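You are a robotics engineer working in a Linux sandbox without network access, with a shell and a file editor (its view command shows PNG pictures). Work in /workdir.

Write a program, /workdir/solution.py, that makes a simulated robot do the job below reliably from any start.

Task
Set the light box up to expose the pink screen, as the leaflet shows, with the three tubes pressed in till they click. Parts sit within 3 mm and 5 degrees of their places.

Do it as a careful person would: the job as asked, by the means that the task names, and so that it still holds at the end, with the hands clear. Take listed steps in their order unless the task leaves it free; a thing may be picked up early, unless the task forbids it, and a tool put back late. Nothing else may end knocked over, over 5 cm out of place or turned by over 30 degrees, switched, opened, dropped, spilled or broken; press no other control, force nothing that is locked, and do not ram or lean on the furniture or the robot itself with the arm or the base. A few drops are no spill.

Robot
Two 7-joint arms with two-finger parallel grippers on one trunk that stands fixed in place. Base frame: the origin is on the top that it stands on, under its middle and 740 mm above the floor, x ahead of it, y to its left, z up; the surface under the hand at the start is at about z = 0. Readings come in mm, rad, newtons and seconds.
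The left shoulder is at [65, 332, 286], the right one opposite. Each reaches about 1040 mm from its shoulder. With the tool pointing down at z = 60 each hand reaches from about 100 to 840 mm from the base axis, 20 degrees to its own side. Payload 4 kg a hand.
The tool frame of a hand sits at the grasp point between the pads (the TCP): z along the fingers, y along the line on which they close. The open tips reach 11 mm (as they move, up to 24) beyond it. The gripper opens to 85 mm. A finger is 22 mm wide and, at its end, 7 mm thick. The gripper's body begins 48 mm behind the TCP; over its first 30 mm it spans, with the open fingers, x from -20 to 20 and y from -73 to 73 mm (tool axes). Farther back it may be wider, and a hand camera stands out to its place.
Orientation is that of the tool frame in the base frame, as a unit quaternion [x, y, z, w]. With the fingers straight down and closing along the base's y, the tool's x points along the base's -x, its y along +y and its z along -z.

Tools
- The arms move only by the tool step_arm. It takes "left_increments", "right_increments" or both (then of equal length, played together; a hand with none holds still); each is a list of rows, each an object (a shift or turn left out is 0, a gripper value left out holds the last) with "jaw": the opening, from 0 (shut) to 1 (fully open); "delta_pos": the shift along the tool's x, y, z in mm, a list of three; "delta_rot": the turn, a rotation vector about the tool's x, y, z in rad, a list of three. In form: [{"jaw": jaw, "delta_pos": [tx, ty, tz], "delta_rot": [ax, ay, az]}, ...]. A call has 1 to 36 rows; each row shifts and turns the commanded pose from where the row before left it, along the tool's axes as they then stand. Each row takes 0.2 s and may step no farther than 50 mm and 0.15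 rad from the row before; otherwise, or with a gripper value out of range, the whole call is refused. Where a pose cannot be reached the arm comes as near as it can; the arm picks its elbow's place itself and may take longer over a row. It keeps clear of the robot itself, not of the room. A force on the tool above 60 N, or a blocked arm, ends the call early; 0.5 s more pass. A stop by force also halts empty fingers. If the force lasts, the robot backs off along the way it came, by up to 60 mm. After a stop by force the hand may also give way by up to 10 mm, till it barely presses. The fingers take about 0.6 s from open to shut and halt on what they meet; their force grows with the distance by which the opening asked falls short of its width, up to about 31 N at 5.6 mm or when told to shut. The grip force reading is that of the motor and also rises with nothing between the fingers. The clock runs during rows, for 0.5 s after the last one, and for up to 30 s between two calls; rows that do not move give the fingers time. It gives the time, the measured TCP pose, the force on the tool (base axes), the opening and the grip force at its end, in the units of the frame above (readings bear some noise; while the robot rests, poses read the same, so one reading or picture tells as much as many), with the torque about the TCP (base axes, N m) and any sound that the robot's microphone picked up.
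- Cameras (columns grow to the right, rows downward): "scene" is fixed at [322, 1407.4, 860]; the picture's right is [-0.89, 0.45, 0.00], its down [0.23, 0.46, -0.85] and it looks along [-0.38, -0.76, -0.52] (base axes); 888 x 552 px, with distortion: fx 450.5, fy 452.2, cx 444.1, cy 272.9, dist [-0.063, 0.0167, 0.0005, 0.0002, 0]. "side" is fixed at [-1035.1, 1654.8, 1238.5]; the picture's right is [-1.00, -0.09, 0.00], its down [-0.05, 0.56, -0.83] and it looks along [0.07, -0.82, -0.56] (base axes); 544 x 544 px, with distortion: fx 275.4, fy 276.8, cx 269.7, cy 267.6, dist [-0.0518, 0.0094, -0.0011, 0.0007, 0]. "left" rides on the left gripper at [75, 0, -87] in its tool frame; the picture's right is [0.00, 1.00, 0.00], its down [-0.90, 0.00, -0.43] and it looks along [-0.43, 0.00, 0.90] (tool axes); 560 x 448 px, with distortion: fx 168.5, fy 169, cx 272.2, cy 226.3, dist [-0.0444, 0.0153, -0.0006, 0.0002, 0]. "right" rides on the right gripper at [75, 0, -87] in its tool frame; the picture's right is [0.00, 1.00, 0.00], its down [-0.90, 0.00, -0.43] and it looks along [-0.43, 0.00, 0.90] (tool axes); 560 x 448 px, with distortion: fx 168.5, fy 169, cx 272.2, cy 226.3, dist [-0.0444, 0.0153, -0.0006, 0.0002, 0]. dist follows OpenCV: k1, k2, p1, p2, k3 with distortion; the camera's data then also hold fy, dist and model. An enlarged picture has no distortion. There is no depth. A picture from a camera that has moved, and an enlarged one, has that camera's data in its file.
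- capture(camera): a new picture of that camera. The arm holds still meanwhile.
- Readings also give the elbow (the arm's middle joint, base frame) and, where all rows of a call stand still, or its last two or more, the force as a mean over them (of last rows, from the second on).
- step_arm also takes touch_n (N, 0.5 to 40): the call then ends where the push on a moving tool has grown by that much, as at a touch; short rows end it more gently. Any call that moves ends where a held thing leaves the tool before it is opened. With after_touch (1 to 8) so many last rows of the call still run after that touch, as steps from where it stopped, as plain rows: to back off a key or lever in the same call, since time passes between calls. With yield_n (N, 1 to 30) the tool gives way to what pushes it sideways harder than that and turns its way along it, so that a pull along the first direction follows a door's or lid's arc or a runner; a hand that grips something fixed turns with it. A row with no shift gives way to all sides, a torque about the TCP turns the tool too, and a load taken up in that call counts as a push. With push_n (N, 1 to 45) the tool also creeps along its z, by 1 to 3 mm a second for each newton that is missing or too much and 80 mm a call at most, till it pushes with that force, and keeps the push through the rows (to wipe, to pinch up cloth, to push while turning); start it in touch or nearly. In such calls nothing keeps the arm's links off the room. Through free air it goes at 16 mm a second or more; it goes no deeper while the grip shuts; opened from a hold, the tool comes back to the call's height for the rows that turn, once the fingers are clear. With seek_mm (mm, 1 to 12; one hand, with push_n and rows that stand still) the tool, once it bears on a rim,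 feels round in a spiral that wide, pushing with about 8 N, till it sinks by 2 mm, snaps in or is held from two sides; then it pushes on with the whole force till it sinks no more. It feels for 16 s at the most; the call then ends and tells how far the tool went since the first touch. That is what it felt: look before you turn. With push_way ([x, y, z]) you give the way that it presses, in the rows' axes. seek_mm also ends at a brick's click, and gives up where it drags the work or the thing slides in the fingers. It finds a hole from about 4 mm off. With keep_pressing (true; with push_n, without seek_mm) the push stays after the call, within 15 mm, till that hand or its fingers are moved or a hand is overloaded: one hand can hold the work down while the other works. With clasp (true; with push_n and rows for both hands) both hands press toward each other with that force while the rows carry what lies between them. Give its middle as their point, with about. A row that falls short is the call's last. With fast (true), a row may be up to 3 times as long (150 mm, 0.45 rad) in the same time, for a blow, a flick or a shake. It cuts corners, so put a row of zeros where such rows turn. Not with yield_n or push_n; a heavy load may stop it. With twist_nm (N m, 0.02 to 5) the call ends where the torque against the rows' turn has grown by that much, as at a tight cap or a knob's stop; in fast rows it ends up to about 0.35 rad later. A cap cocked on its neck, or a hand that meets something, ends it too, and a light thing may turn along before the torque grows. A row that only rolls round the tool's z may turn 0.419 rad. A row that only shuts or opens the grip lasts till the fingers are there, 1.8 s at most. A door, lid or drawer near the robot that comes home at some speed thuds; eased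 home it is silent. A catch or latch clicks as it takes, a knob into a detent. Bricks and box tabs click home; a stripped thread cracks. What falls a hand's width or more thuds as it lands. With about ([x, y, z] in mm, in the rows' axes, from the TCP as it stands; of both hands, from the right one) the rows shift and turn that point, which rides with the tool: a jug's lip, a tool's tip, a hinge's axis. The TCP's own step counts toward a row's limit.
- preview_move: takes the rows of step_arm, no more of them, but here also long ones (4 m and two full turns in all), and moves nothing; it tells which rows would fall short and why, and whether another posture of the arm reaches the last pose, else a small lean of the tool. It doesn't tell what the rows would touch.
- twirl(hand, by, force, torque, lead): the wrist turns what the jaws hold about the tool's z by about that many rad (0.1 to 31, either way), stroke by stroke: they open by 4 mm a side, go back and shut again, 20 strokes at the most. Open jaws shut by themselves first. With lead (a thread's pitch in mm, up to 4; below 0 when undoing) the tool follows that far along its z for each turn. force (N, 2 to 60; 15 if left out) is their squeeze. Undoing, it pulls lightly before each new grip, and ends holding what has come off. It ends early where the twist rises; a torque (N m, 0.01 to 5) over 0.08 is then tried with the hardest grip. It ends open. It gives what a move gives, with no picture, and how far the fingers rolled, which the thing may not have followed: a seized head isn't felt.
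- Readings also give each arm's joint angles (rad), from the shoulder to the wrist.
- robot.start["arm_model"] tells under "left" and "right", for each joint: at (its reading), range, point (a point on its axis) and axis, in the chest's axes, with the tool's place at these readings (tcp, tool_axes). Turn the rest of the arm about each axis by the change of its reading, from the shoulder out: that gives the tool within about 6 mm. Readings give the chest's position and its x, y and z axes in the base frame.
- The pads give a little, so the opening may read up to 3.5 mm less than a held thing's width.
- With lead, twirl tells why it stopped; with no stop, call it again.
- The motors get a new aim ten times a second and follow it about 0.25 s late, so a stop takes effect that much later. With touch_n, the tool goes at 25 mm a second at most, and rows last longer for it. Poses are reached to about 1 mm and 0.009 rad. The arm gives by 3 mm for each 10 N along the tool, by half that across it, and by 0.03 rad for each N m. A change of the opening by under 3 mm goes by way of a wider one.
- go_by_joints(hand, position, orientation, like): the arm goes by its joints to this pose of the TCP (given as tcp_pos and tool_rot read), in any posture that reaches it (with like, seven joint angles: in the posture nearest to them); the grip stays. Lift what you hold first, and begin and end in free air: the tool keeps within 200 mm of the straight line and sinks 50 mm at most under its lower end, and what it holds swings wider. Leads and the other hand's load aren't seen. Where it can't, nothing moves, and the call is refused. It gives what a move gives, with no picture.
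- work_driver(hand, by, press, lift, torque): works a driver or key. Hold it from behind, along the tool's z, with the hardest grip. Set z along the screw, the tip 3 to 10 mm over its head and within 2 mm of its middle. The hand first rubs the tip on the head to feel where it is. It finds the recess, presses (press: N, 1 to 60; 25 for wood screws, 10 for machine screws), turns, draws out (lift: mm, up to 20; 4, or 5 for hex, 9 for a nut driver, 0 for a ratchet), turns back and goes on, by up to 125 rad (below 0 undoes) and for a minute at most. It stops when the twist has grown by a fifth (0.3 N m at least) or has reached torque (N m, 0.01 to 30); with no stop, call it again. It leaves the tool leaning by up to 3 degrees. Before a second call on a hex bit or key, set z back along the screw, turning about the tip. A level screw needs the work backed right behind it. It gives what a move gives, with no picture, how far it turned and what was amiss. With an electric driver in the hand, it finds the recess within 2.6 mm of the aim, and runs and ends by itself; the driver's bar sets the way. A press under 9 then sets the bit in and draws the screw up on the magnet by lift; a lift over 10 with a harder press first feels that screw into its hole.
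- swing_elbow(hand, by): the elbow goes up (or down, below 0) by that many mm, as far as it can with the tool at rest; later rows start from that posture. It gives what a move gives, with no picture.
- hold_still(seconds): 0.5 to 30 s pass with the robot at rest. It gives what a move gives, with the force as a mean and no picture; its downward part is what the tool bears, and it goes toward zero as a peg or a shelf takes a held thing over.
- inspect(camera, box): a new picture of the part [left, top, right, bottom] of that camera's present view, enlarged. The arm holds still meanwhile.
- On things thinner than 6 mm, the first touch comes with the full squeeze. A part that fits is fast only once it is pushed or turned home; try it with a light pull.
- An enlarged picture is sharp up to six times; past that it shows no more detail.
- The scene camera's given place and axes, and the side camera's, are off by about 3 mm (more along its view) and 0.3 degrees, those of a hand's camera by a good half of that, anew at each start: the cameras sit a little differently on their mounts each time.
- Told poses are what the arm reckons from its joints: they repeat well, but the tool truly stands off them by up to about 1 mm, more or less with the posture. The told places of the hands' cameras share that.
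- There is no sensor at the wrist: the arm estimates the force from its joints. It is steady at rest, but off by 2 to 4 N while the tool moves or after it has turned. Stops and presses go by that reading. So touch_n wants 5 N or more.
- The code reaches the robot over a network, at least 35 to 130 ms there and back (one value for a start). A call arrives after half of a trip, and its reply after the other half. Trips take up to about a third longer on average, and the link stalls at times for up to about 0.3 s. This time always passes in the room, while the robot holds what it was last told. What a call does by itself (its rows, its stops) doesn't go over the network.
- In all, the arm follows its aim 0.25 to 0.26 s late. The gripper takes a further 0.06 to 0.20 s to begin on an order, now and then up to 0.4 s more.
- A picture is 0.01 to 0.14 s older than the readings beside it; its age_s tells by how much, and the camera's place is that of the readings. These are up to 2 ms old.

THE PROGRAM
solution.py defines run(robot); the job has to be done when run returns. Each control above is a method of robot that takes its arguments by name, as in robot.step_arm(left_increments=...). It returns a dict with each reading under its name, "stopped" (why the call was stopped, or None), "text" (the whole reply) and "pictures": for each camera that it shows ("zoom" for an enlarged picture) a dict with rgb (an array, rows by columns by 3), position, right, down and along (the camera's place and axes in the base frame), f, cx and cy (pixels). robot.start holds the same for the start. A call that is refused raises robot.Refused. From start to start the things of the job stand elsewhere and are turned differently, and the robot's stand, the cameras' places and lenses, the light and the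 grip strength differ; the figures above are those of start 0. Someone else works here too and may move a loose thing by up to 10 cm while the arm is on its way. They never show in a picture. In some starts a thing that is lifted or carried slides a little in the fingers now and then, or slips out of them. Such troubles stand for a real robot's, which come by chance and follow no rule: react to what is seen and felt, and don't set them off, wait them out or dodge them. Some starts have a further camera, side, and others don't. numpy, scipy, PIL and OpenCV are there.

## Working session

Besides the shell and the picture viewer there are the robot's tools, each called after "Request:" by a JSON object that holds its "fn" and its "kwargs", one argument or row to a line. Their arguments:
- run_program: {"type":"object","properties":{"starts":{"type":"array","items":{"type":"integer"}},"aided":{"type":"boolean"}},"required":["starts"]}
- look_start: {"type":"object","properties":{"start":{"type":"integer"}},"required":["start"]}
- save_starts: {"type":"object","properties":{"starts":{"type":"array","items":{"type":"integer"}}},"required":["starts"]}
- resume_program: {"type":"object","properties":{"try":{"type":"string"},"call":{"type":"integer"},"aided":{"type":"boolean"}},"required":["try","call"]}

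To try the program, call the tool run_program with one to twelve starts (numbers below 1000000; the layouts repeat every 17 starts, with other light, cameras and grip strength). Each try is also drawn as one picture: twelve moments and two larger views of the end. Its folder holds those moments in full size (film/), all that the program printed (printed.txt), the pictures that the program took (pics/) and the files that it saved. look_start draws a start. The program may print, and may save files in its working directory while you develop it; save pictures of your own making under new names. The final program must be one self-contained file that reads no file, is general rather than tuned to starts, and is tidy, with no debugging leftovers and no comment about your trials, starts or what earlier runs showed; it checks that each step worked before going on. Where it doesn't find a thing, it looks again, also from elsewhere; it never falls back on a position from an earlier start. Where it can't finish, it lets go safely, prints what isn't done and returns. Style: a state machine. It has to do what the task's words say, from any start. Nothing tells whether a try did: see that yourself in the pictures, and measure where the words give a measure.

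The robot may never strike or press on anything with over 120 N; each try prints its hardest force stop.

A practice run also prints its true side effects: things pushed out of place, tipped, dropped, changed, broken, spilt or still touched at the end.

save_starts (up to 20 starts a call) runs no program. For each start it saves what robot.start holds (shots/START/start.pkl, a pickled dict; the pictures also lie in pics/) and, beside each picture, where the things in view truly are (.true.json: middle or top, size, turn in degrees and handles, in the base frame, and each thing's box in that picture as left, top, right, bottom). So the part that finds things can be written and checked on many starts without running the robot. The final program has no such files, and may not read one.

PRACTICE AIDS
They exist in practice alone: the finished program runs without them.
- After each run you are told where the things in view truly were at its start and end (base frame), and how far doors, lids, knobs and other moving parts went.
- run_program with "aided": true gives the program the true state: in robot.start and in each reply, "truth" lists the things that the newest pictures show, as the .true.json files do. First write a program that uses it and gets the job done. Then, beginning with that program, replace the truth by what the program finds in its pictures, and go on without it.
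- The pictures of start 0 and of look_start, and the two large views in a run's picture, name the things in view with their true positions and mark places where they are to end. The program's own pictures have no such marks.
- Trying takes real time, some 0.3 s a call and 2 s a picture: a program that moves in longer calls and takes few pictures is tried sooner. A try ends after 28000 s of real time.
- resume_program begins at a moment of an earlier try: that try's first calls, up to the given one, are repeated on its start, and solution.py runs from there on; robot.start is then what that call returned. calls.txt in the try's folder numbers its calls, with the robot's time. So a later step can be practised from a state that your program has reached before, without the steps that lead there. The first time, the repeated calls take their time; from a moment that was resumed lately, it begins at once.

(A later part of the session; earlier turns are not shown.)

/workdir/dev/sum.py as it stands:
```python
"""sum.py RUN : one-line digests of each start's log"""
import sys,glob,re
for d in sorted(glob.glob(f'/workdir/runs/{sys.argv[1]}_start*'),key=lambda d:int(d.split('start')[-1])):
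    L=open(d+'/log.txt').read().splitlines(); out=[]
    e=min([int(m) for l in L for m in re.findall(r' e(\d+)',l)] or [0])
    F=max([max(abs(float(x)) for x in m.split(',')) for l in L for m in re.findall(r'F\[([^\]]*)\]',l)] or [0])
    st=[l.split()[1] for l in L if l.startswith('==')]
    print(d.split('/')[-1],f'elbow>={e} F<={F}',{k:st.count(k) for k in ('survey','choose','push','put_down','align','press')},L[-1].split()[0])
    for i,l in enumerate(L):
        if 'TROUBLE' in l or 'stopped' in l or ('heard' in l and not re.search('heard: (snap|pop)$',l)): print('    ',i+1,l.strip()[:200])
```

```bash
cd /workdir && cat src/p3_vision.py src/p3b_fallen.py
```

```text
# ---------------------------------------------------------------- pictures

NOMINAL_MOUNT = make_pose(np.array([[0, 1, 0], [-0.9025, 0, -0.4307], [-0.4307, 0, 0.9025]]).T, (75.1, 0, -87.5))
RAY_STEPS = np.array([1.5, 3, 5, 8, 11, 15, 19, 24, 30, 37, 45, 54, 64, 75, 87, 100])


def ramp(values, low, high):
    return np.clip((values - low) / (high - low), 0, 1)


def sample(image, pixels):
    """The image's values at pixel positions of any array shape."""
    flat = pixels.reshape(len(pixels), -1, 2).astype(np.float32)
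    values = cv2.remap(image, flat, None, cv2.INTER_LINEAR, borderMode=cv2.BORDER_REPLICATE)
    return values.reshape(pixels.shape[:-1] + image.shape[2:])


class View:
    """A hand camera's picture, with the camera's pose and what the gripper hides."""
    MASK_SCALE, MASK_MIDDLE = 170, 320

    def __init__(self, picture, tool, mount, opening=None):
        self.pose = tool @ mount
        self.eye = self.pose[:3, 3]
        self.rgb = picture["rgb"]
        self.tones = 16 * np.sqrt(self.rgb.astype(np.float32))
        self.focus = np.array([picture["f"], picture.get("fy", picture["f"])])
        self.middle = np.array([picture["cx"], picture["cy"]])
        self.dist = np.zeros(5) if picture.get("dist") is None else picture["dist"]
        self.hidden = np.zeros((2 * self.MASK_MIDDLE,) * 2, np.uint8)
        if opening is not None:
            self.hide(tool, gripper_blocks(opening))

    def hide(self, pose, blocks):
        """Takes the blocks at that pose out of what the picture shows."""
        covered = np.zeros_like(self.hidden)
        for block in blocks:
            cells = self.MASK_MIDDLE + self.MASK_SCALE * self.slopes(apply(pose, list(itertools.product(*block))))
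            cv2.fillConvexPoly(covered, cv2.convexHull(np.rint(cells).astype(np.int32)), 1)
        self.hidden = self.hidden | cv2.dilate(covered, np.ones((5, 5), np.uint8))

    def without(self, things):
        view = copy.copy(self)
        for thing in things:
            view.hide(thing.pose, thing.shape.blocks or [thing.shape.bounds])
        return view

    def slopes(self, points):
        local = apply(inverse(self.pose), points)
        return np.clip(local[..., :2] / np.maximum(local[..., 2:], 1.0), -5, 5)

    def pixels(self, points):
        x, y = np.moveaxis(self.slopes(points), -1, 0)
        k1, k2, p1, p2, k3 = self.dist
        r2 = x * x + y * y
        bend = 1 + r2 * (k1 + r2 * (k2 + r2 * k3))
        bent = np.stack([x * bend + 2 * p1 * x * y + p2 * (r2 + 2 * x * x),
                         y * bend + 2 * p2 * x * y + p1 * (r2 + 2 * y * y)], -1)
        return self.middle + self.focus * bent

    def shows(self, points, things=()):
        """Which points lie in the picture and behind neither the gripper nor these things."""
        pixels = self.pixels(points)
        shown = ((pixels > 3) & (pixels < np.array(self.rgb.shape[1::-1]) - 4)).all(-1)
        cells = (self.MASK_MIDDLE + self.MASK_SCALE * self.slopes(points)).astype(int).clip(0, len(self.hidden) - 1)
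        shown &= self.hidden[cells[..., 1], cells[..., 0]] == 0
        for thing in things:
            if shown.any():
                rays = points[shown, None] + unit(self.eye - points[shown])[:, None] * RAY_STEPS[:, None]
                gaps = thing.distance(rays.reshape(-1, 3), opaque_only=True)
                shown[shown] = gaps.reshape(len(rays), -1).min(1) > -0.2
        return shown

    @cached_property
    def colours(self):
        """For each named colour, how much each pixel has of it, judged against the table's wood."""
        logs = np.log(cv2.GaussianBlur(self.rgb.astype(np.float32), (0, 0), 0.7) + 4)
        tints = np.dstack([logs[..., 0] - logs[..., 1], logs[..., 2] - logs[..., 1], logs.mean(2)])
        wood = tints[(abs(tints[..., 0] - 0.2) < 0.15) & (abs(tints[..., 1] + 0.33) < 0.15)]
        wood = np.median(wood[wood[:, 2] >= np.median(wood[:, 2])], 0) if len(wood) > 500 else (0.19, -0.33, 4.95)
        red, blue, light = np.moveaxis((tints - wood).astype(np.float32), 2, 0)
        neutral = ramp(blue, 0.08, 0.18) * ramp(blue, 0.55, 0.45) * ramp(red, 0.05, -0.04) * ramp(red, -0.35, -0.28)
        return {"grey": neutral,
                "paper": neutral * ramp(light, -0.35, -0.1),
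                "purple": ramp(blue, 0.45, 0.65) * ramp(red, 0.32, 0.24) * ramp(red, -0.2, -0.1),
                "pink": ramp(blue, 0.3, 0.45) * ramp(red, 0.12, 0.28),
                "wood": ramp(abs(blue + 0.03), 0.2, 0.12) * ramp(abs(red - 0.03), 0.15, 0.1) * ramp(light, -0.6, -0.3),
                "brown": ramp(red - blue - light / 3, 0.1, 0.22) * ramp(red, 0.3, 0.2) * ramp(red, 0.0, 0.04),
                "dim": 0.2 + 0.8 * ramp(light, -0.2, -0.8),
                "dark": ramp(light, -0.7, -1.2),
                "light": ramp(light, -0.2, 0.0)}


# ---------------------------------------------------------------- fitting shapes to pictures

def edge_matches(view, thing, others, reach, keep=4):
    """The steps in the picture within reach (mm) of each of the thing's visible edge points.

    Gives, a row for each: the point, the way across its edge, the steps' offsets that way,
    their strengths, and the width of a pixel there.
    """
    eye = apply(inverse(thing.pose), view.eye)
    edges = thing.shape.edges_from(eye)
    across = np.cross(edges[:, 1], unit(edges[:, 0] - eye))
    usable = (np.linalg.norm(across, axis=1) > 0.3) & view.shows(apply(thing.pose, edges[:, 0]), [thing, *others])
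    if not usable.any():
        return np.empty((0, 3)), np.empty((0, 3)), np.empty((0, keep)), np.empty((0, keep)), np.empty(0)
    points, tangents, darker = np.moveaxis(edges[usable], 1, 0)
    across = unit(across[usable])
    pixels, ahead, aside = (view.pixels(apply(thing.pose, points + 0.1 * way)) for way in (0, tangents, across))
    along = unit(ahead - pixels)
    normal = along[:, ::-1] * (1, -1)
    scale = ((aside - pixels) * normal).sum(1) / 0.1
    normal, scale = normal * np.sign(scale)[:, None], np.abs(scale)
    span = int(np.clip(reach * np.median(scale), 3, 45)) + 3
    steps = np.arange(-span, span + 0.1, 0.5)
    strips = (pixels[:, None, None] + normal[:, None, None] * steps[:, None, None]
              + along[:, None, None] * np.array([-1.5, 0, 1.5])[:, None])
    slope = 2 * gaussian_filter1d(sample(view.tones, strips).mean(2), 1.5, axis=1, order=1)
    brightening = slope.mean(2)
    size = np.sqrt(brightening ** 2 + 4 * ((slope - brightening[..., None]) ** 2).mean(2))
    size *= brightening * np.sign((darker * across).sum(1))[:, None] <= 0
    before, at, after = size[:, 3:-5], size[:, 4:-4], size[:, 5:-3]
    peaks = np.where((at > before) & (at >= after), at, 0)
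    offsets = steps[4:-4] + 0.25 * (before - after) / np.minimum(before - 2 * at + after, -1e-6)
    best = np.argsort(-peaks, 1)[:, :keep]
    peaks, offsets = (np.take_along_axis(values, best, 1) for values in (peaks, offsets))
    return points, across, offsets.clip(-span, span) / scale[:, None], peaks ** 2 / (peaks ** 2 + 4.0 ** 2), 1 / scale


def fit(thing, views, spread, others=(), slack=0.2, pivot=np.eye(4)):
    """The thing at the pose near its own at which its edges lie best on those in the views.

    spread holds the expected errors of the pose (3 in mm, 3 in degrees) along and about the axes
    of pivot, a frame given in the thing's own; slack (mm) is how far the views may disagree.
    The score is the share of edge points found.
    """
    spread = np.r_[spread[:3], np.radians(spread[3:])] + 1e-4
    lever = np.abs(apply(inverse(pivot), thing.shape.edges[:, 0])).max()
    reach = 2 * np.hypot(spread[:3].max(), 0.7 * lever * spread[3:].max())
    pose, score = thing.pose, 0.0
    for reach, tries in ((reach, 40), (reach / 3, 8), (0, 1)):
        found = [edge_matches(view, Thing(thing.shape, pose), others, reach + 2 * slack) for view in views]
        points, across, offsets, strength, pixel = (np.concatenate(parts) for parts in zip(*found))
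        if len(points) < 15:
            return Thing(thing.shape, thing.pose, 0.0)
        across = across @ pivot[:3, :3]
        motion = np.hstack([across, np.cross(apply(inverse(pivot), points), across)])
        now, first = pose @ pivot, thing.pose @ pivot
        drift = np.r_[apply(inverse(now), first[:3, 3]), rotation_between(now, first)]
        changes = np.random.default_rng(0).normal(size=(tries, 6)) * spread * (1 if tries > 8 else 0.3)
        changes[0] = 0
        noise = np.hypot(0.5 * pixel, slack)
        for blur in reach / 5 * 0.7 ** np.arange(10):
            width = np.hypot(noise, blur)
            misses = offsets - (changes @ motion.T)[..., None]
            likely = strength * np.exp(-0.5 * (misses / width[:, None]) ** 2)
            weights = 0.25 * likely / (likely.sum(2, keepdims=True) + 0.15) / noise[:, None] ** 2
            normal = (motion.T * weights.sum(2)[:, None]) @ motion + np.diag(spread ** -2)
            pull = (weights * offsets).sum(2) @ motion + drift / spread ** 2
            changes = np.linalg.solve(normal, pull[..., None])[..., 0]
        merit = 0.25 * np.log(likely.max(2) + 0.15).sum(1) - 0.5 * (((changes - drift) / spread) ** 2).sum(1)
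        best = merit.argmax()
        pose = now @ shift(*changes[best, :3]) @ turn(changes[best, 3:], 1.0) @ inverse(pivot)
        score = likely[best].max(1).mean()
    return Thing(thing.shape, pose, score)


def colour_match(thing, views, others=()):
    """How well the thing's spots have their colours in the views (0 to 1)."""
    shares = []
    for colour, points, wanted in thing.shape.spots:
        points = apply(thing.pose, points)
        values = [sample(view.colours[colour], view.pixels(points[shown])) for view in views
                  for shown in [view.shows(points, [thing, *others])] if shown.any()]
        share = np.concatenate(values).mean() if values else 0.3
        shares.append(0.1 + 0.9 * (share if wanted else 1 - share))
    return float(np.exp(np.log(shares).mean()))


def calibrate_mount(pictures):
    """Where a camera sits on its hand, from the outline of the open gripper in its pictures."""
    views = [View(picture, np.eye(4), NOMINAL_MOUNT) for picture in pictures]
    fingers = fit(Thing(FINGERS, np.eye(4)), views, (1.5, 1.5, 2.2, 0.15, 0.15, 0.15), slack=0.08)
    return inverse(fingers.pose) @ NOMINAL_MOUNT if fingers.score > 0.3 else NOMINAL_MOUNT


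# ---------------------------------------------------------------- searching

CELL = 2.5
TABLE_AREA = ((-60, 760), (-720, 820))


def features(view, points, colours):
    """What the view shows at a grid of points: the edges' doubled directions, and these colours."""
    pixels = view.pixels(points)
    tones = cv2.GaussianBlur(sample(view.tones, pixels), (0, 0), 0.6)
    dx, dy = np.gradient(tones, axis=(0, 1))
    doubled = np.dstack([(dx * dx - dy * dy).mean(2), (2 * dx * dy).mean(2)])
    doubled /= np.linalg.norm(doubled, axis=2, keepdims=True) + 6.0 ** 2
    return np.dstack([doubled] + [sample(view.colours[name], pixels) for name in colours])


def plan_view(views, points, colours):
    """The views' features at a level grid of points, merged into one map."""
    layers, total = 0, 1e-4
    for view in views:
        weight = (view.shows(points) * unit(view.eye - points)[..., 2].clip(0) ** 6)[..., None]
        layers, total = layers + weight * features(view, points, colours), total + weight
    return cv2.GaussianBlur((layers / total).astype(np.float32), (0, 0), 0.8)


def stencil(shape, yaw):
    """What plan_view holds around the shape when it lies at that yaw."""
    edges = shape.edges_from(1000 * Z)
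    edges = edges[(abs(edges[:, 0, 2] - shape.top) < 11.5) & (abs(edges[:, 1, 2]) < 0.5)]
    angles = 2 * (np.arctan2(edges[:, 1, 1], edges[:, 1, 0]) + yaw)
    marks = [(edges[:, 0], 0, -np.cos(angles) / len(edges)), (edges[:, 0], 1, -np.sin(angles) / len(edges))]
    marks += [(points, 2 + shape.colours.index(colour), (2 if wanted else -2) / len(points) / len(shape.spots))
              for colour, points, wanted in shape.spots]
    half = int(max(np.hypot(*points[:, :2].T).max() for points, _, _ in marks) / CELL) + 2
    cells = np.zeros((2 + len(shape.colours), 2 * half + 1, 2 * half + 1), np.float32)
    for points, layer, weights in marks:
        rows, columns = np.rint(half + apply(turn(Z, yaw), points)[:, :2] / CELL).astype(int).T
        np.add.at(cells[layer], (rows, columns), weights)
    return cells


def likely_poses(shape, views, area, level, count, taken=()):
    """The best few poses of the shape, lying flat with its origin at that level.

    Places that the shape covers at the poses taken, or at those already chosen, count less.
    """
    def covered(pose):
        return (np.abs(apply(inverse(pose), points)[..., :2]) < shape.bounds[:2, 1] + 8).all(-1)

    xs, ys = (np.arange(low, high, CELL) for low, high in area)
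    points = np.stack(np.meshgrid(xs, ys, [level], indexing="ij"), -1)[:, :, 0]
    layers = np.moveaxis(plan_view(views, points + shape.top * Z, shape.colours), 2, 0).copy()
    match = np.array([sum(cv2.filter2D(layer, -1, cells, borderType=cv2.BORDER_CONSTANT)
                          for layer, cells in zip(layers, stencil(shape, yaw))) for yaw in shape.turns])
    best, poses = match.max(0), []
    for pose in taken:
        best[covered(pose)] *= 0.4
    for _ in range(count):
        row, column = np.unravel_index(best.argmax(), best.shape)
        poses.append(shift(*points[row, column]) @ turn(Z, shape.turns[match[:, row, column].argmax()]))
        best[covered(poses[-1])] *= 0.75
        cv2.circle(best, (int(column), int(row)), 6 if shape in (TUBE, RING, LYING_RING) else 12, -1.0, -1)
    return poses


def outline(thing):
    return apply(thing.pose, thing.shape.edges[:, 0])


def best_views(thing, views, others, count=3):
    """The views that show the thing most fully and from nearest."""
    points = outline(thing)[::3]
    worth = [view.shows(points, others).mean() / np.linalg.norm(view.eye - thing.position) ** 2 for view in views]
    return [views[i] for i in np.argsort(worth)[::-1][:count] if worth[i] > 0]


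def confirm(thing, views, spread, others=()):
    """The thing fitted to the best of the views and scored by its edges and colours."""
    views = best_views(thing, views, others)
    if not views:
        return Thing(thing.shape, thing.pose, 0.0)
    fits = []
    for leeway in (1, 0.3):           # a wide fit may catch on a neighbour's edges, as the colours then show
        fitted = fit(thing, views, np.multiply(spread, leeway), others, slack=0.6 if len(views) > 1 else 0.25)
        shown = min(max(view.shows(points, others).mean() for view in views)
                    for points in (outline(fitted), apply(fitted.pose, thing.shape.spots[0][1])))
        match = colour_match(fitted, views, others)
        fits.append(Thing(thing.shape, fitted.pose, fitted.score * match * ramp(shown, 0, 0.4)))
        if match > 0.8:
            break
    return max(fits, key=lambda fitted: fitted.score)


# ---------------------------------------------------------------- searching for a part that lies askew

def cells_of(points):
    """The cells of the table under the points."""
    return tuple(((points[..., axis] - low) / CELL).astype(np.int32).clip(0, int((high - low) / CELL) - 1)
                 for axis, (low, high) in enumerate(TABLE_AREA))


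def relief(things):
    """The height of these things over the table, by cells."""
    heights = np.zeros([int((high - low) / CELL) for low, high in TABLE_AREA], np.float32)
    for thing in things:
        points = apply(thing.pose, thing.shape.filling)
        np.maximum.at(heights, cells_of(points), points[:, 2])
    return cv2.morphologyEx(heights, cv2.MORPH_CLOSE, np.ones((3, 3)))


def placed(points, poses):
    """The points at each of many poses."""
    poses = poses.astype(np.float32)
    return points.astype(np.float32) @ poses[:, :3, :3].transpose(0, 2, 1) + poses[:, None, :3, 3]


def nudged(poses, shifts, turns):
    """Many poses, each shifted and turned on its spot."""
    poses = poses.copy()
    poses[:, :3, :3] = Rotation.from_rotvec(turns).as_matrix() @ poses[:, :3, :3]
    poses[:, :3, 3] += shifts
    return poses


def settled(shape, poses, heights):
    """The poses of the shape's middle after it has sunk onto that relief and tipped to rest."""
    points = shape.supports - shape.middle
    size = np.linalg.norm(points, axis=1).max()
    for tip in np.r_[np.full(5, 0.2), 0.15 * 0.8 ** np.arange(11), 0]:
        world = placed(points, poses)
        gaps = world[..., 2] - heights[cells_of(world)]
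        least = gaps.min(1, keepdims=True)
        bearing = np.exp(np.maximum((least - gaps) / np.float32(0.3 + 0.15 * tip * size), -30))
        levers = (bearing[:, None] @ world)[:, 0] / bearing.sum(1, keepdims=True) - poses[:, :3, 3]
        poses = nudged(poses, -least * Z, tip * unit(np.cross(levers, Z)))
    return poses


def feature_map(view, colours):
    """The view's features without distortion, and as a last layer where it shows anything."""
    slopes = (np.mgrid[:len(view.hidden), :len(view.hidden)].T - view.MASK_MIDDLE) / view.MASK_SCALE
    points = apply(view.pose, 100 * np.dstack([slopes, np.ones(slopes.shape[:2])]))
    shown = view.shows(points)[..., None]
    return np.dstack([features(view, points, colours) * shown, shown]).astype(np.float32)


def likeness(shape, poses, views, maps):
    """How much the views' feature maps look like the shape with its middle at each of the poses."""
    def some(points, count):
        return points[np.linspace(0, len(points) - 1, min(count, len(points))).astype(int)]

    def cells(points, local):
        seen = placed(points - shape.middle, local)
        return View.MASK_MIDDLE + View.MASK_SCALE * seen[..., :2] / np.maximum(seen[..., 2:], 1)

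    edges = some(shape.edges_from(1000 * Z), 80)
    sums, shown = np.zeros((2, 1 + len(shape.spots), len(poses)))
    for view, layers in zip(views, maps):
        local = inverse(view.pose) @ poses
        at = cells(edges[:, 0], local)
        u, v = np.moveaxis(unit(cells(edges[:, 0] + edges[:, 1], local) - at), -1, 0)
        values = sample(layers, at)
        sums[0] += ((u * u - v * v) * values[..., 0] - 2 * u * v * values[..., 1]).mean(1)
        shown[0] += values[..., -1].mean(1)
        for row, (colour, points, wanted) in enumerate(shape.spots, 1):
            values = sample(layers, cells(some(points, 12), local)).mean(1)
            share = values[:, 2 + shape.colours.index(colour)]
            sums[row] += share if wanted else values[:, -1] - share
            shown[row] += values[:, -1]
    shares = sums / (shown + 0.5)
    return shares[0] + 0.5 * np.exp(np.log(0.05 + shares[1:].clip(0)).mean(0))


def fallen_poses(shape, views, place, others, count=10):
    """The best few poses of a part that may have fallen onto or against the other things near a place."""
    random = np.random.default_rng()
    around = grid(*[(middle - 100, middle + 100) for middle in place[:2]], (30, 30), step=40)
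    views = sorted(views, key=lambda view: np.linalg.norm(view.eye - place) / (0.1 + view.shows(around).mean()))[:4]
    heights, sharp = relief(others), [feature_map(view, shape.colours) for view in views]
    seeds, maps = [], [cv2.GaussianBlur(layers, (0, 0), 2.0) for layers in sharp]
    for batch, scatter in enumerate(np.geomspace(50, 220, 50)):
        poses = nudged(np.tile(shift(*place), (2000, 1, 1)), random.normal(0, scatter, (2000, 3)) * (1, 1, 0),
                       random.normal(0, 1.5 * (shape is PAD and batch % 2), (2000, 3)))
        poses = settled(shape, nudged(poses, 0, random.uniform(0, 2 * np.pi, (2000, 1)) * Z), heights)
        seeds += list(poses[likeness(shape, poses, views, maps).argsort()[-6:]])
    poses = np.array(seeds)
    for blur, step in ((2.0, 5), (2.0, 4), (1.5, 3), (1.5, 2.5), (1.0, 2), (1.0, 1.5), (0.7, 1), (0.7, 0.7)):
        maps = [cv2.GaussianBlur(layers, (0, 0), blur) for layers in sharp]
        changes = random.normal(0, step, (len(poses), 40, 6)) * (np.arange(40) > 0)[:, None]
        tried = nudged(poses.repeat(40, 0), changes.reshape(-1, 6)[:, :3],
                       changes.reshape(-1, 6)[:, 3:] / shape.bounds[0, 1])
        scores = likeness(shape, tried, views, maps).reshape(-1, 40)
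        poses = tried.reshape(-1, 40, 4, 4)[np.arange(len(poses)), scores.argmax(1)]
    best = []
    for pose in poses[np.argsort(-scores.max(1))]:
        if all(gap_between(pose, other)[0] > 6 for other in best) and len(best) < count:
            best.append(pose)
    return [pose @ shift(*-shape.middle) for pose in best]
```

```bash
cd /workdir && python dev/sum.py 029 2>&1 | cut -c1-220 | head -150; cat dev/drops.py; ls runs/029_start6 | head -50
```

```text
029_start1 elbow>=472 F<=10.0 {'survey': 11, 'choose': 20, 'push': 0, 'put_down': 0, 'align': 8, 'press': 1} 1715.4
     44 !! TROUBLE FORCED DROP tube out=18
     92 !! TROUBLE FORCED DROP tube out=7
     294 !! TROUBLE FORCED DROP film glass out=113
     393 !! TROUBLE FORCED DROP screen out=-21
     495 !! TROUBLE FORCED DROP pad out=-5
     526 !! TROUBLE go_by_joints was refused: it found no way there; nothing moved
     577 !! TROUBLE FORCED DROP pad out=-28
     673 !! TROUBLE FORCED DROP ring out=45
     717 !! TROUBLE FORCED DROP ring out=66
     812 1569.7 l step 36 [398.2, -179.1, 105.7] F[0.7, 0.2, -0.2] w0.0 G33 q3=-0.1 q7=-0.6 e480 stopped in row 16 (left hand): the held thing left the tool; the commanded pose is now the measured one
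     813 !! TROUBLE stopped in row 16 (left hand): the held thing left the tool; the commanded pose is now the measured one
029_start6 elbow>=449 F<=11.4 {'survey': 11, 'choose': 31, 'push': 13, 'put_down': 12, 'align': 6, 'press': 3} 2028.8
     44 !! TROUBLE FORCED DROP tube out=10
     92 !! TROUBLE FORCED DROP tube out=9
     179 !! TROUBLE the tube does not sit right
     302 !! TROUBLE the tube is not in sight
     528 !! TROUBLE FORCED DROP film glass out=15
     628 !! TROUBLE FORCED DROP screen out=95
     720 1352.7 r step 6 [178.5, -2.5, 214.7] F[-0.8, 0.2, -2.6] w31.9 G0 q3=0.0 q7=-1.3 e699  heard: thud
     721 !! TROUBLE FORCED DROP pad out=78
     765 !! TROUBLE FORCED DROP pad out=-26
     788 !! TROUBLE not found: pad
     811 !! TROUBLE not found: pad
029_start7 elbow>=489 F<=12.5 {'survey': 9, 'choose': 21, 'push': 0, 'put_down': 1, 'align': 8, 'press': 1} 1574.1
     56 !! TROUBLE FORCED DROP tube out=-67
     105 !! TROUBLE FORCED DROP tube out=-85
     349 !! TROUBLE FORCED DROP film glass out=-4
     447 !! TROUBLE FORCED DROP screen out=-41
     549 !! TROUBLE FORCED DROP pad out=71
     595 !! TROUBLE FORCED DROP pad out=-3
     692 !! TROUBLE FORCED DROP ring out=-36
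     736 1365.7 l step 10 [265.4, -83.3, 141.7] F[-0.4, 2.4, 3.0] w57.4 G0 q3=-0.6 q7=0.7 e627  heard: thud
     737 !! TROUBLE FORCED DROP ring out=18
029_start10 elbow>=460 F<=13.1 {'survey': 16, 'choose': 24, 'push': 13, 'put_down': 3, 'align': 5, 'press': 3} 2214.0
     43 !! TROUBLE FORCED DROP tube out=-64
     92 !! TROUBLE FORCED DROP tube out=-85
     342 !! TROUBLE FORCED DROP film glass out=-59
     440 !! TROUBLE FORCED DROP screen out=30
     537 !! TROUBLE FORCED DROP pad out=114
     582 !! TROUBLE FORCED DROP pad out=-23
     709 1330.2 l step 5 [169.5, -162.8, 58.5] F[-2.9, -0.3, -0.1] w0.0 G15 q3=0.5 q7=-0.2 e580 stopped in row 5 (left hand): the held thing left the tool; the commanded pose is now the measured one
     710 !! TROUBLE stopped in row 5 (left hand): the held thing left the tool; the commanded pose is now the measured one
     746 !! TROUBLE the ring is not in sight
     782 !! TROUBLE the ring is not in sight
     819 !! TROUBLE the ring is not in sight
     854 !! TROUBLE the ring is not in sight
     890 !! TROUBLE the ring is not in sight
     913 !! TROUBLE not found: pad
     947 !! TROUBLE the ring is not in sight
     983 !! TROUBLE the ring is not in sight
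     1006 !! TROUBLE not found: pad
029_start13 elbow>=486 F<=49.2 {'survey': 11, 'choose': 25, 'push': 13, 'put_down': 10, 'align': 5, 'press': 2} 1806.1
     43 !! TROUBLE FORCED DROP tube out=15
     91 !! TROUBLE FORCED DROP tube out=-48
     321 !! TROUBLE FORCED DROP film glass out=-8
     413 729.7 r step 5 [513.0, -324.6, 75.5] F[1.4, 0.7, 0.4] w0.0 G32 q3=0.0 q7=-1.6 e624 stopped in row 5 (right hand): the held thing left the tool; the commanded pose is now the measured one
     414 !! TROUBLE stopped in row 5 (right hand): the held thing left the tool; the commanded pose is now the measured one
     461 !! TROUBLE FORCED DROP screen out=24
     559 !! TROUBLE FORCED DROP pad out=-27
     608 !! TROUBLE the right hand fell 6 mm and 2 degrees short
     611 1130.7 r step 2 [210.5, -235.3, 70.1] F[0.5, -0.2, -3.7] w38.6 G34 q3=-0.1 q7=-0.1 e632 stopped in row 2 (right hand): the force on the tool passed its limit at 75 N (the readings are from after the s
     686 !! TROUBLE the ring has left the fingers
     688 1285.2 r step 4 [232.8, -457.7, 63.5] F[2.7, -3.6, -1.0] w0.0 G30 q3=-0.1 q7=0.7 e657 stopped in row 1 (right hand): the held thing left the tool; the commanded pose is now the measured one
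     689 !! TROUBLE stopped in row 1 (right hand): the held thing left the tool; the commanded pose is now the measured one
     813 !! TROUBLE the fingers met something 19 mm before their place
     911 !! TROUBLE the fingers met something 33 mm before their place

# ======== DEV ONLY: forced drops
_DROP={'row':None,'done':[]}; _RNG=[None]
_carry_to=Job.carry_to
def _ct(self,goal,height):
    arm=self.arm; sh=self.part.shape
    if _RNG[0] is None: _RNG[0]=np.random.default_rng(int(abs(np.array(arm.robot.start['left_tcp_pos'])).sum()*10)+_SALT)
    if _sys._getframe(1).f_code.co_name=='carry' and not self.staging and _DROP['done'].count(sh.name)<_NDROP.get(sh.name,0):
        poses=route(arm.hand,arm.pose,self.tool_over(goal,height),arm.width,self.others(self.part),self.held)
        if poses:
            box=self.stack[0]
            def out(p):
                c=apply(inverse(box.pose)@p@self.held.pose,sh.middle); return max(abs(c[0])-120,abs(c[1])-85)
            o=np.array([out(p) for p in poses]); w=0.15+((o<50)&(o>-45)); w[:1]=0
            k=_RNG[0].choice(len(poses),p=w/w.sum()); _DROP['done'].append(sh.name)
            arm.follow(poses[:max(k-8,1)])
            aims=[arm.aim]+poses[max(k-8,1):k+2]
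            rows=[{"delta_pos":apply(inverse(a),b[:3,3]).tolist(),"delta_rot":rotation_between(a,b).tolist()} for a,b in zip(aims,aims[1:])]
            rows=[r for r in rows if np.linalg.norm(r['delta_pos'])<49 and np.linalg.norm(r['delta_rot'])<0.149] or [{}]
            rows[max(len(rows)-3,0)]['jaw']=min((arm.width+16)/85,1)
            arm.call('step_arm',**{arm.hand+'_increments':rows}); arm.aim=arm.pose
            raise Trouble(f'FORCED DROP {sh.name} out={o[k]:.0f}')
    return _carry_to(self,goal,height)
Job.carry_to=_ct
calls.txt
film
film.png
fits.pkl
log.txt
pics
printed.txt
solution.py
v000.pkl
v001.pkl
v002.pkl
v003.pkl
v004.pkl
v005.pkl
v006.pkl
v007.pkl
v008.pkl
v009.pkl
v010.pkl
v011.pkl
v012.pkl
v013.pkl
v014.pkl
v015.pkl
v016.pkl
v017.pkl
v018.pkl
v019.pkl
v020.pkl
v021.pkl
v022.pkl
v023.pkl
v024.pkl
v025.pkl
v026.pkl
v027.pkl
v028.pkl
v029.pkl
v030.pkl
v031.pkl
v032.pkl
v033.pkl
v034.pkl
v035.pkl
v036.pkl
v037.pkl
v038.pkl
v039.pkl
v040.pkl
v041.pkl
```

```bash
cd /workdir && cat dev/tail.py dev/resumed.py dev/show.py
```

```text
# ======== DEV ONLY
import pickle as _pk, time as _time, sys as _sys
np.set_printoptions(suppress=True,precision=1,linewidth=200)
_LOG=open('log.txt','w'); _T0=_time.process_time(); _JOB=[None]; _NV=[0]; _FITS=[]
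def _log(*a): print(*a,file=_LOG,flush=True)
def _d(t): return f'{t.shape.name} {t.position} yaw {np.degrees(yaw_of(t.pose)):.1f} tilt {np.degrees(tilt_of(t.pose) if t.shape is not TUBE else np.arcsin(t.pose[2,0])):.1f} sc {t.score:.2f}'
_vi=View.__init__
def _v(self,picture,tool,mount,opening=None):
    _vi(self,picture,tool,mount,opening); self.id=None
    if opening is not None:
        self.id=_NV[0]; _NV[0]+=1; p=dict(picture); p['rgb']=cv2.imencode('.png',p['rgb'])[1]; _pk.dump((p,tool,mount,opening),open(f'v{self.id:03d}.pkl','wb'))
View.__init__=_v
_fit=fit
def fit(thing,views,spread,others=(),**kw):
    r=_fit(thing,views,spread,others,**kw); who=_sys._getframe(1).f_code.co_name
    if who not in('confirm','calibrate_mount'):
        who=who.replace('<genexpr>','held').replace('<listcomp>','pins')
        dd=inverse(thing.pose)@r.pose
        _log(f'   fit#{len(_FITS)} {who} v{[v.id for v in views]}',_d(r),'d',dd[:3,3],np.degrees(rotation_between(thing.pose,r.pose)))
        _rec(thing,r,views,spread,others)
    return r
def _nm(sh): return 'tube board' if sh is TUBE_BOARD else 'pad board' if sh is PAD_BOARD else sh.name
def _rec(a,r,views,spread,others):
    _FITS.append((_nm(a.shape),a.pose.copy(),r.pose.copy(),[v.id for v in views],spread,[(_nm(o.shape),o.pose.copy()) for o in others])); _pk.dump(_FITS,open('fits.pkl','wb'))
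_search=search
def search(shape,views,area,others,levels,guesses=(),**k):
    if not views: return []
    r=_search(shape,views,area,others,levels,guesses,**k)
    _log(f'   search#{len(_FITS)} {_nm(shape)} v{views[0].id}-{views[-1].id}:',' | '.join(_d(t)[len(shape.name):] for t in r[:SOUGHT[shape].count+1]))
    g=Thing(shape,guesses[0] if len(guesses) else np.eye(4)); _rec(g,r[0] if r else g,views,SOUGHT[shape].spread,others); return r
_call=Arm.call
def _c(self,control,**kw):
    r=_call(self,control,**kw)
    if control!='hold_still' or 'heard' in self.reply['text']:
        rows=kw.get(self.hand+'_increments',[]); q=self.reading('joint angles')
        _log(f"  {self.reply['t']:.1f} {self.hand[0]} {control[:4]} {len(rows)}{'J' if rows and 'jaw' in rows[0] else ''}{' T%g'%kw['touch_n'] if 'touch_n' in kw else ''} {self.reading('tcp_pos')} F{self.reading('contact_force')} w{self.width} G{self.reading('grip_force'):.0f} q3={q[2]:.1f} q7={q[6]:.1f} e{self.reading('elbow')[2]:.0f}",('TOUCH' if 'as much as was asked' in (r or '') else (r or '')[:200]),*[l for l in self.reply['text'].splitlines() if l.startswith('heard')])
    return r
Arm.call=_c
def _wrap(n):
    f=getattr(Job,n)
    def g(self):
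        _log(f'== {n} {self.part.shape.name if self.part else ""} cpu {_time.process_time()-_T0:.0f}')
        try: r=f(self)
        except Trouble as e: _log('!! TROUBLE',e); raise
        if n=='choose' and self.plan and r:
            p=self.plan; z=p.grip.pose[:3,2]; _log('   plan',_d(self.part),p.hand,f'cost {p.cost:.1f} at',p.grip.pose[:3,3]+24*z,f'lean {np.degrees(np.arccos(-z[2])):.0f} open {p.grip.opening}','staging' if self.staging else '',p.goal[:3,3])
        if n in('seat','check') and self.plan: _log('   misfit',np.round(misfit(self.part.shape,self.part.pose,self.plan.goal),2))
        return r
    g.__name__=n; setattr(Job,n,g)
for _n in 'survey choose push approach grip carry put_down align seat release check recover finish press centre make_room sight_pins withdraw look_around'.split():
    if hasattr(Job,_n): _wrap(_n)
_TRUE={}
_ask=Arm.ask
def _a(self,control,**kw):
    r=_ask(self,control,**kw)
    if control=='capture' and r.get('truth'):
        t=r['truth']; t=t['things'] if isinstance(t,dict) else t
        for x in t: _TRUE.setdefault(x['name'],{})[tuple(x['centre'])]=x
    return r
Arm.ask=_a
_sv=Job.survey
def _s(self):
    _TRUE.clear()
    try: return _sv(self)
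    finally:
        key={'tube':'lamp tube','film glass':'framed film glass','screen':'coated screen','pad':'pressure pad','ring':'ring weight'}[self.step.shape.name]
        if _TRUE: _log('   TRUE',[(x['centre'],x['yaw'],x['tilt']) for x in _TRUE.get(key,{}).values()])
        _log('   BELIEF',[(apply(t.pose,t.shape.bounds.mean(1)).round().tolist(),round(np.degrees(yaw_of(t.pose))),round(np.degrees(tilt_of(t.pose))),round(float(t.score),2)) for t in self.all_of(self.step.shape) if t not in self.seated])
        _pk.dump(([(_nm(t.shape),t.pose,t.score,self.seated.get(t)) for t in self.things],self.step.shape.name),open(f'world{self.surveys:02d}.pkl','wb'))
_s.__name__='survey'; Job.survey=_s

# ---- dev: take over what is already seated at a resumed moment
_sv2=Job.survey
def _s2(self):
    first=self.surveys==0
    r=_sv2(self)
    if first:
        for part in self.all_of(TUBE):
            for index,seat in self.free_seats().items():
                if np.all(np.less(misfit(TUBE,part.pose,seat),(6,8,6))): self.seated[part]=index; part.pose=seat; self.arm.clicks+=1
        _log('   resumed with',len(self.seated))
    return r
_s2.__name__='survey'; Job.survey=_s2
"""show.py RUNDIR fitidx... -> /tmp/show.png  (guess red, result green)"""
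import sys; sys.path.insert(0,'/workdir/dev')
from lib import *
SH={s.name:s for s in (BOX,TUBE,GLASS,SCREEN,PAD,RING,TUBE_BOARD,PAD_BOARD,LEAFLET,STAND)}; SH['tube board']=TUBE_BOARD; SH['pad board']=PAD_BOARD
def rundir(a): return sorted(glob.glob(f'/workdir/runs/{a}*'))[0]+'/' if '_' not in a else f'/workdir/runs/{a.replace("_","_start")}/'
def loadview(d,i):
    p,tool,mount,op=pickle.load(open(d+f'v{i:03d}.pkl','rb')); p['rgb']=cv2.imdecode(p['rgb'],1); return View(p,tool,mount,op)
def loadfit(d,k):
    n,g,r,vs,sp,ot=pickle.load(open(d+'fits.pkl','rb'))[k]
    return Thing(SH[n],g),Thing(SH[n],r),[loadview(d,i) for i in vs],sp,[Thing(SH[a],b) for a,b in ot]
if __name__=='__main__':
    d=rundir(sys.argv[1]); ims=[]
    for k in sys.argv[2:]:
        if k[0]=='v':
            v=loadview(d,int(k[1:])); im=v.rgb[:,:,::-1]; s=700/im.shape[1]; im=cv2.resize(im,None,fx=s,fy=s); cv2.putText(im,k,(5,20),0,0.7,(0,255,255),2); ims.append(im); continue
        only=None
        if ':' in k: k,only=k.split(':'); only=[int(x) for x in only.split(',')]
        g,r,vs,sp,ot=loadfit(d,int(k))
        for j,v in enumerate(vs):
            if only is not None and j not in only and j-len(vs) not in only: continue
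            px=v.pixels(apply(r.pose,r.shape.skin)); H,W=v.rgb.shape[:2]
            lo=(px.min(0)-25).clip(0,(W-40,H-40)); hi=np.minimum(np.maximum(px.max(0)+25,lo+40),(W,H))
            s=min(700/(hi[0]-lo[0]),560/(hi[1]-lo[1]),5)
            im=draw(v,[r],ot,scale=s)[int(lo[1]*s):int(hi[1]*s),int(lo[0]*s):int(hi[0]*s)].copy()
            cv2.putText(im,f'{k}:{j}',(5,20),0,0.7,(0,255,255),2); ims.append(im)
    cols=2 if len(ims)>1 else 1
    h=max(i.shape[0] for i in ims); w=max(i.shape[1] for i in ims)
    out=np.zeros((h*((len(ims)+cols-1)//cols),w*cols,3),np.uint8)
    for n,i in enumerate(ims): out[n//cols*h:n//cols*h+i.shape[0],n%cols*w:n%cols*w+i.shape[1]]=i
    cv2.imwrite('/tmp/show.png',out); print(out.shape)
```

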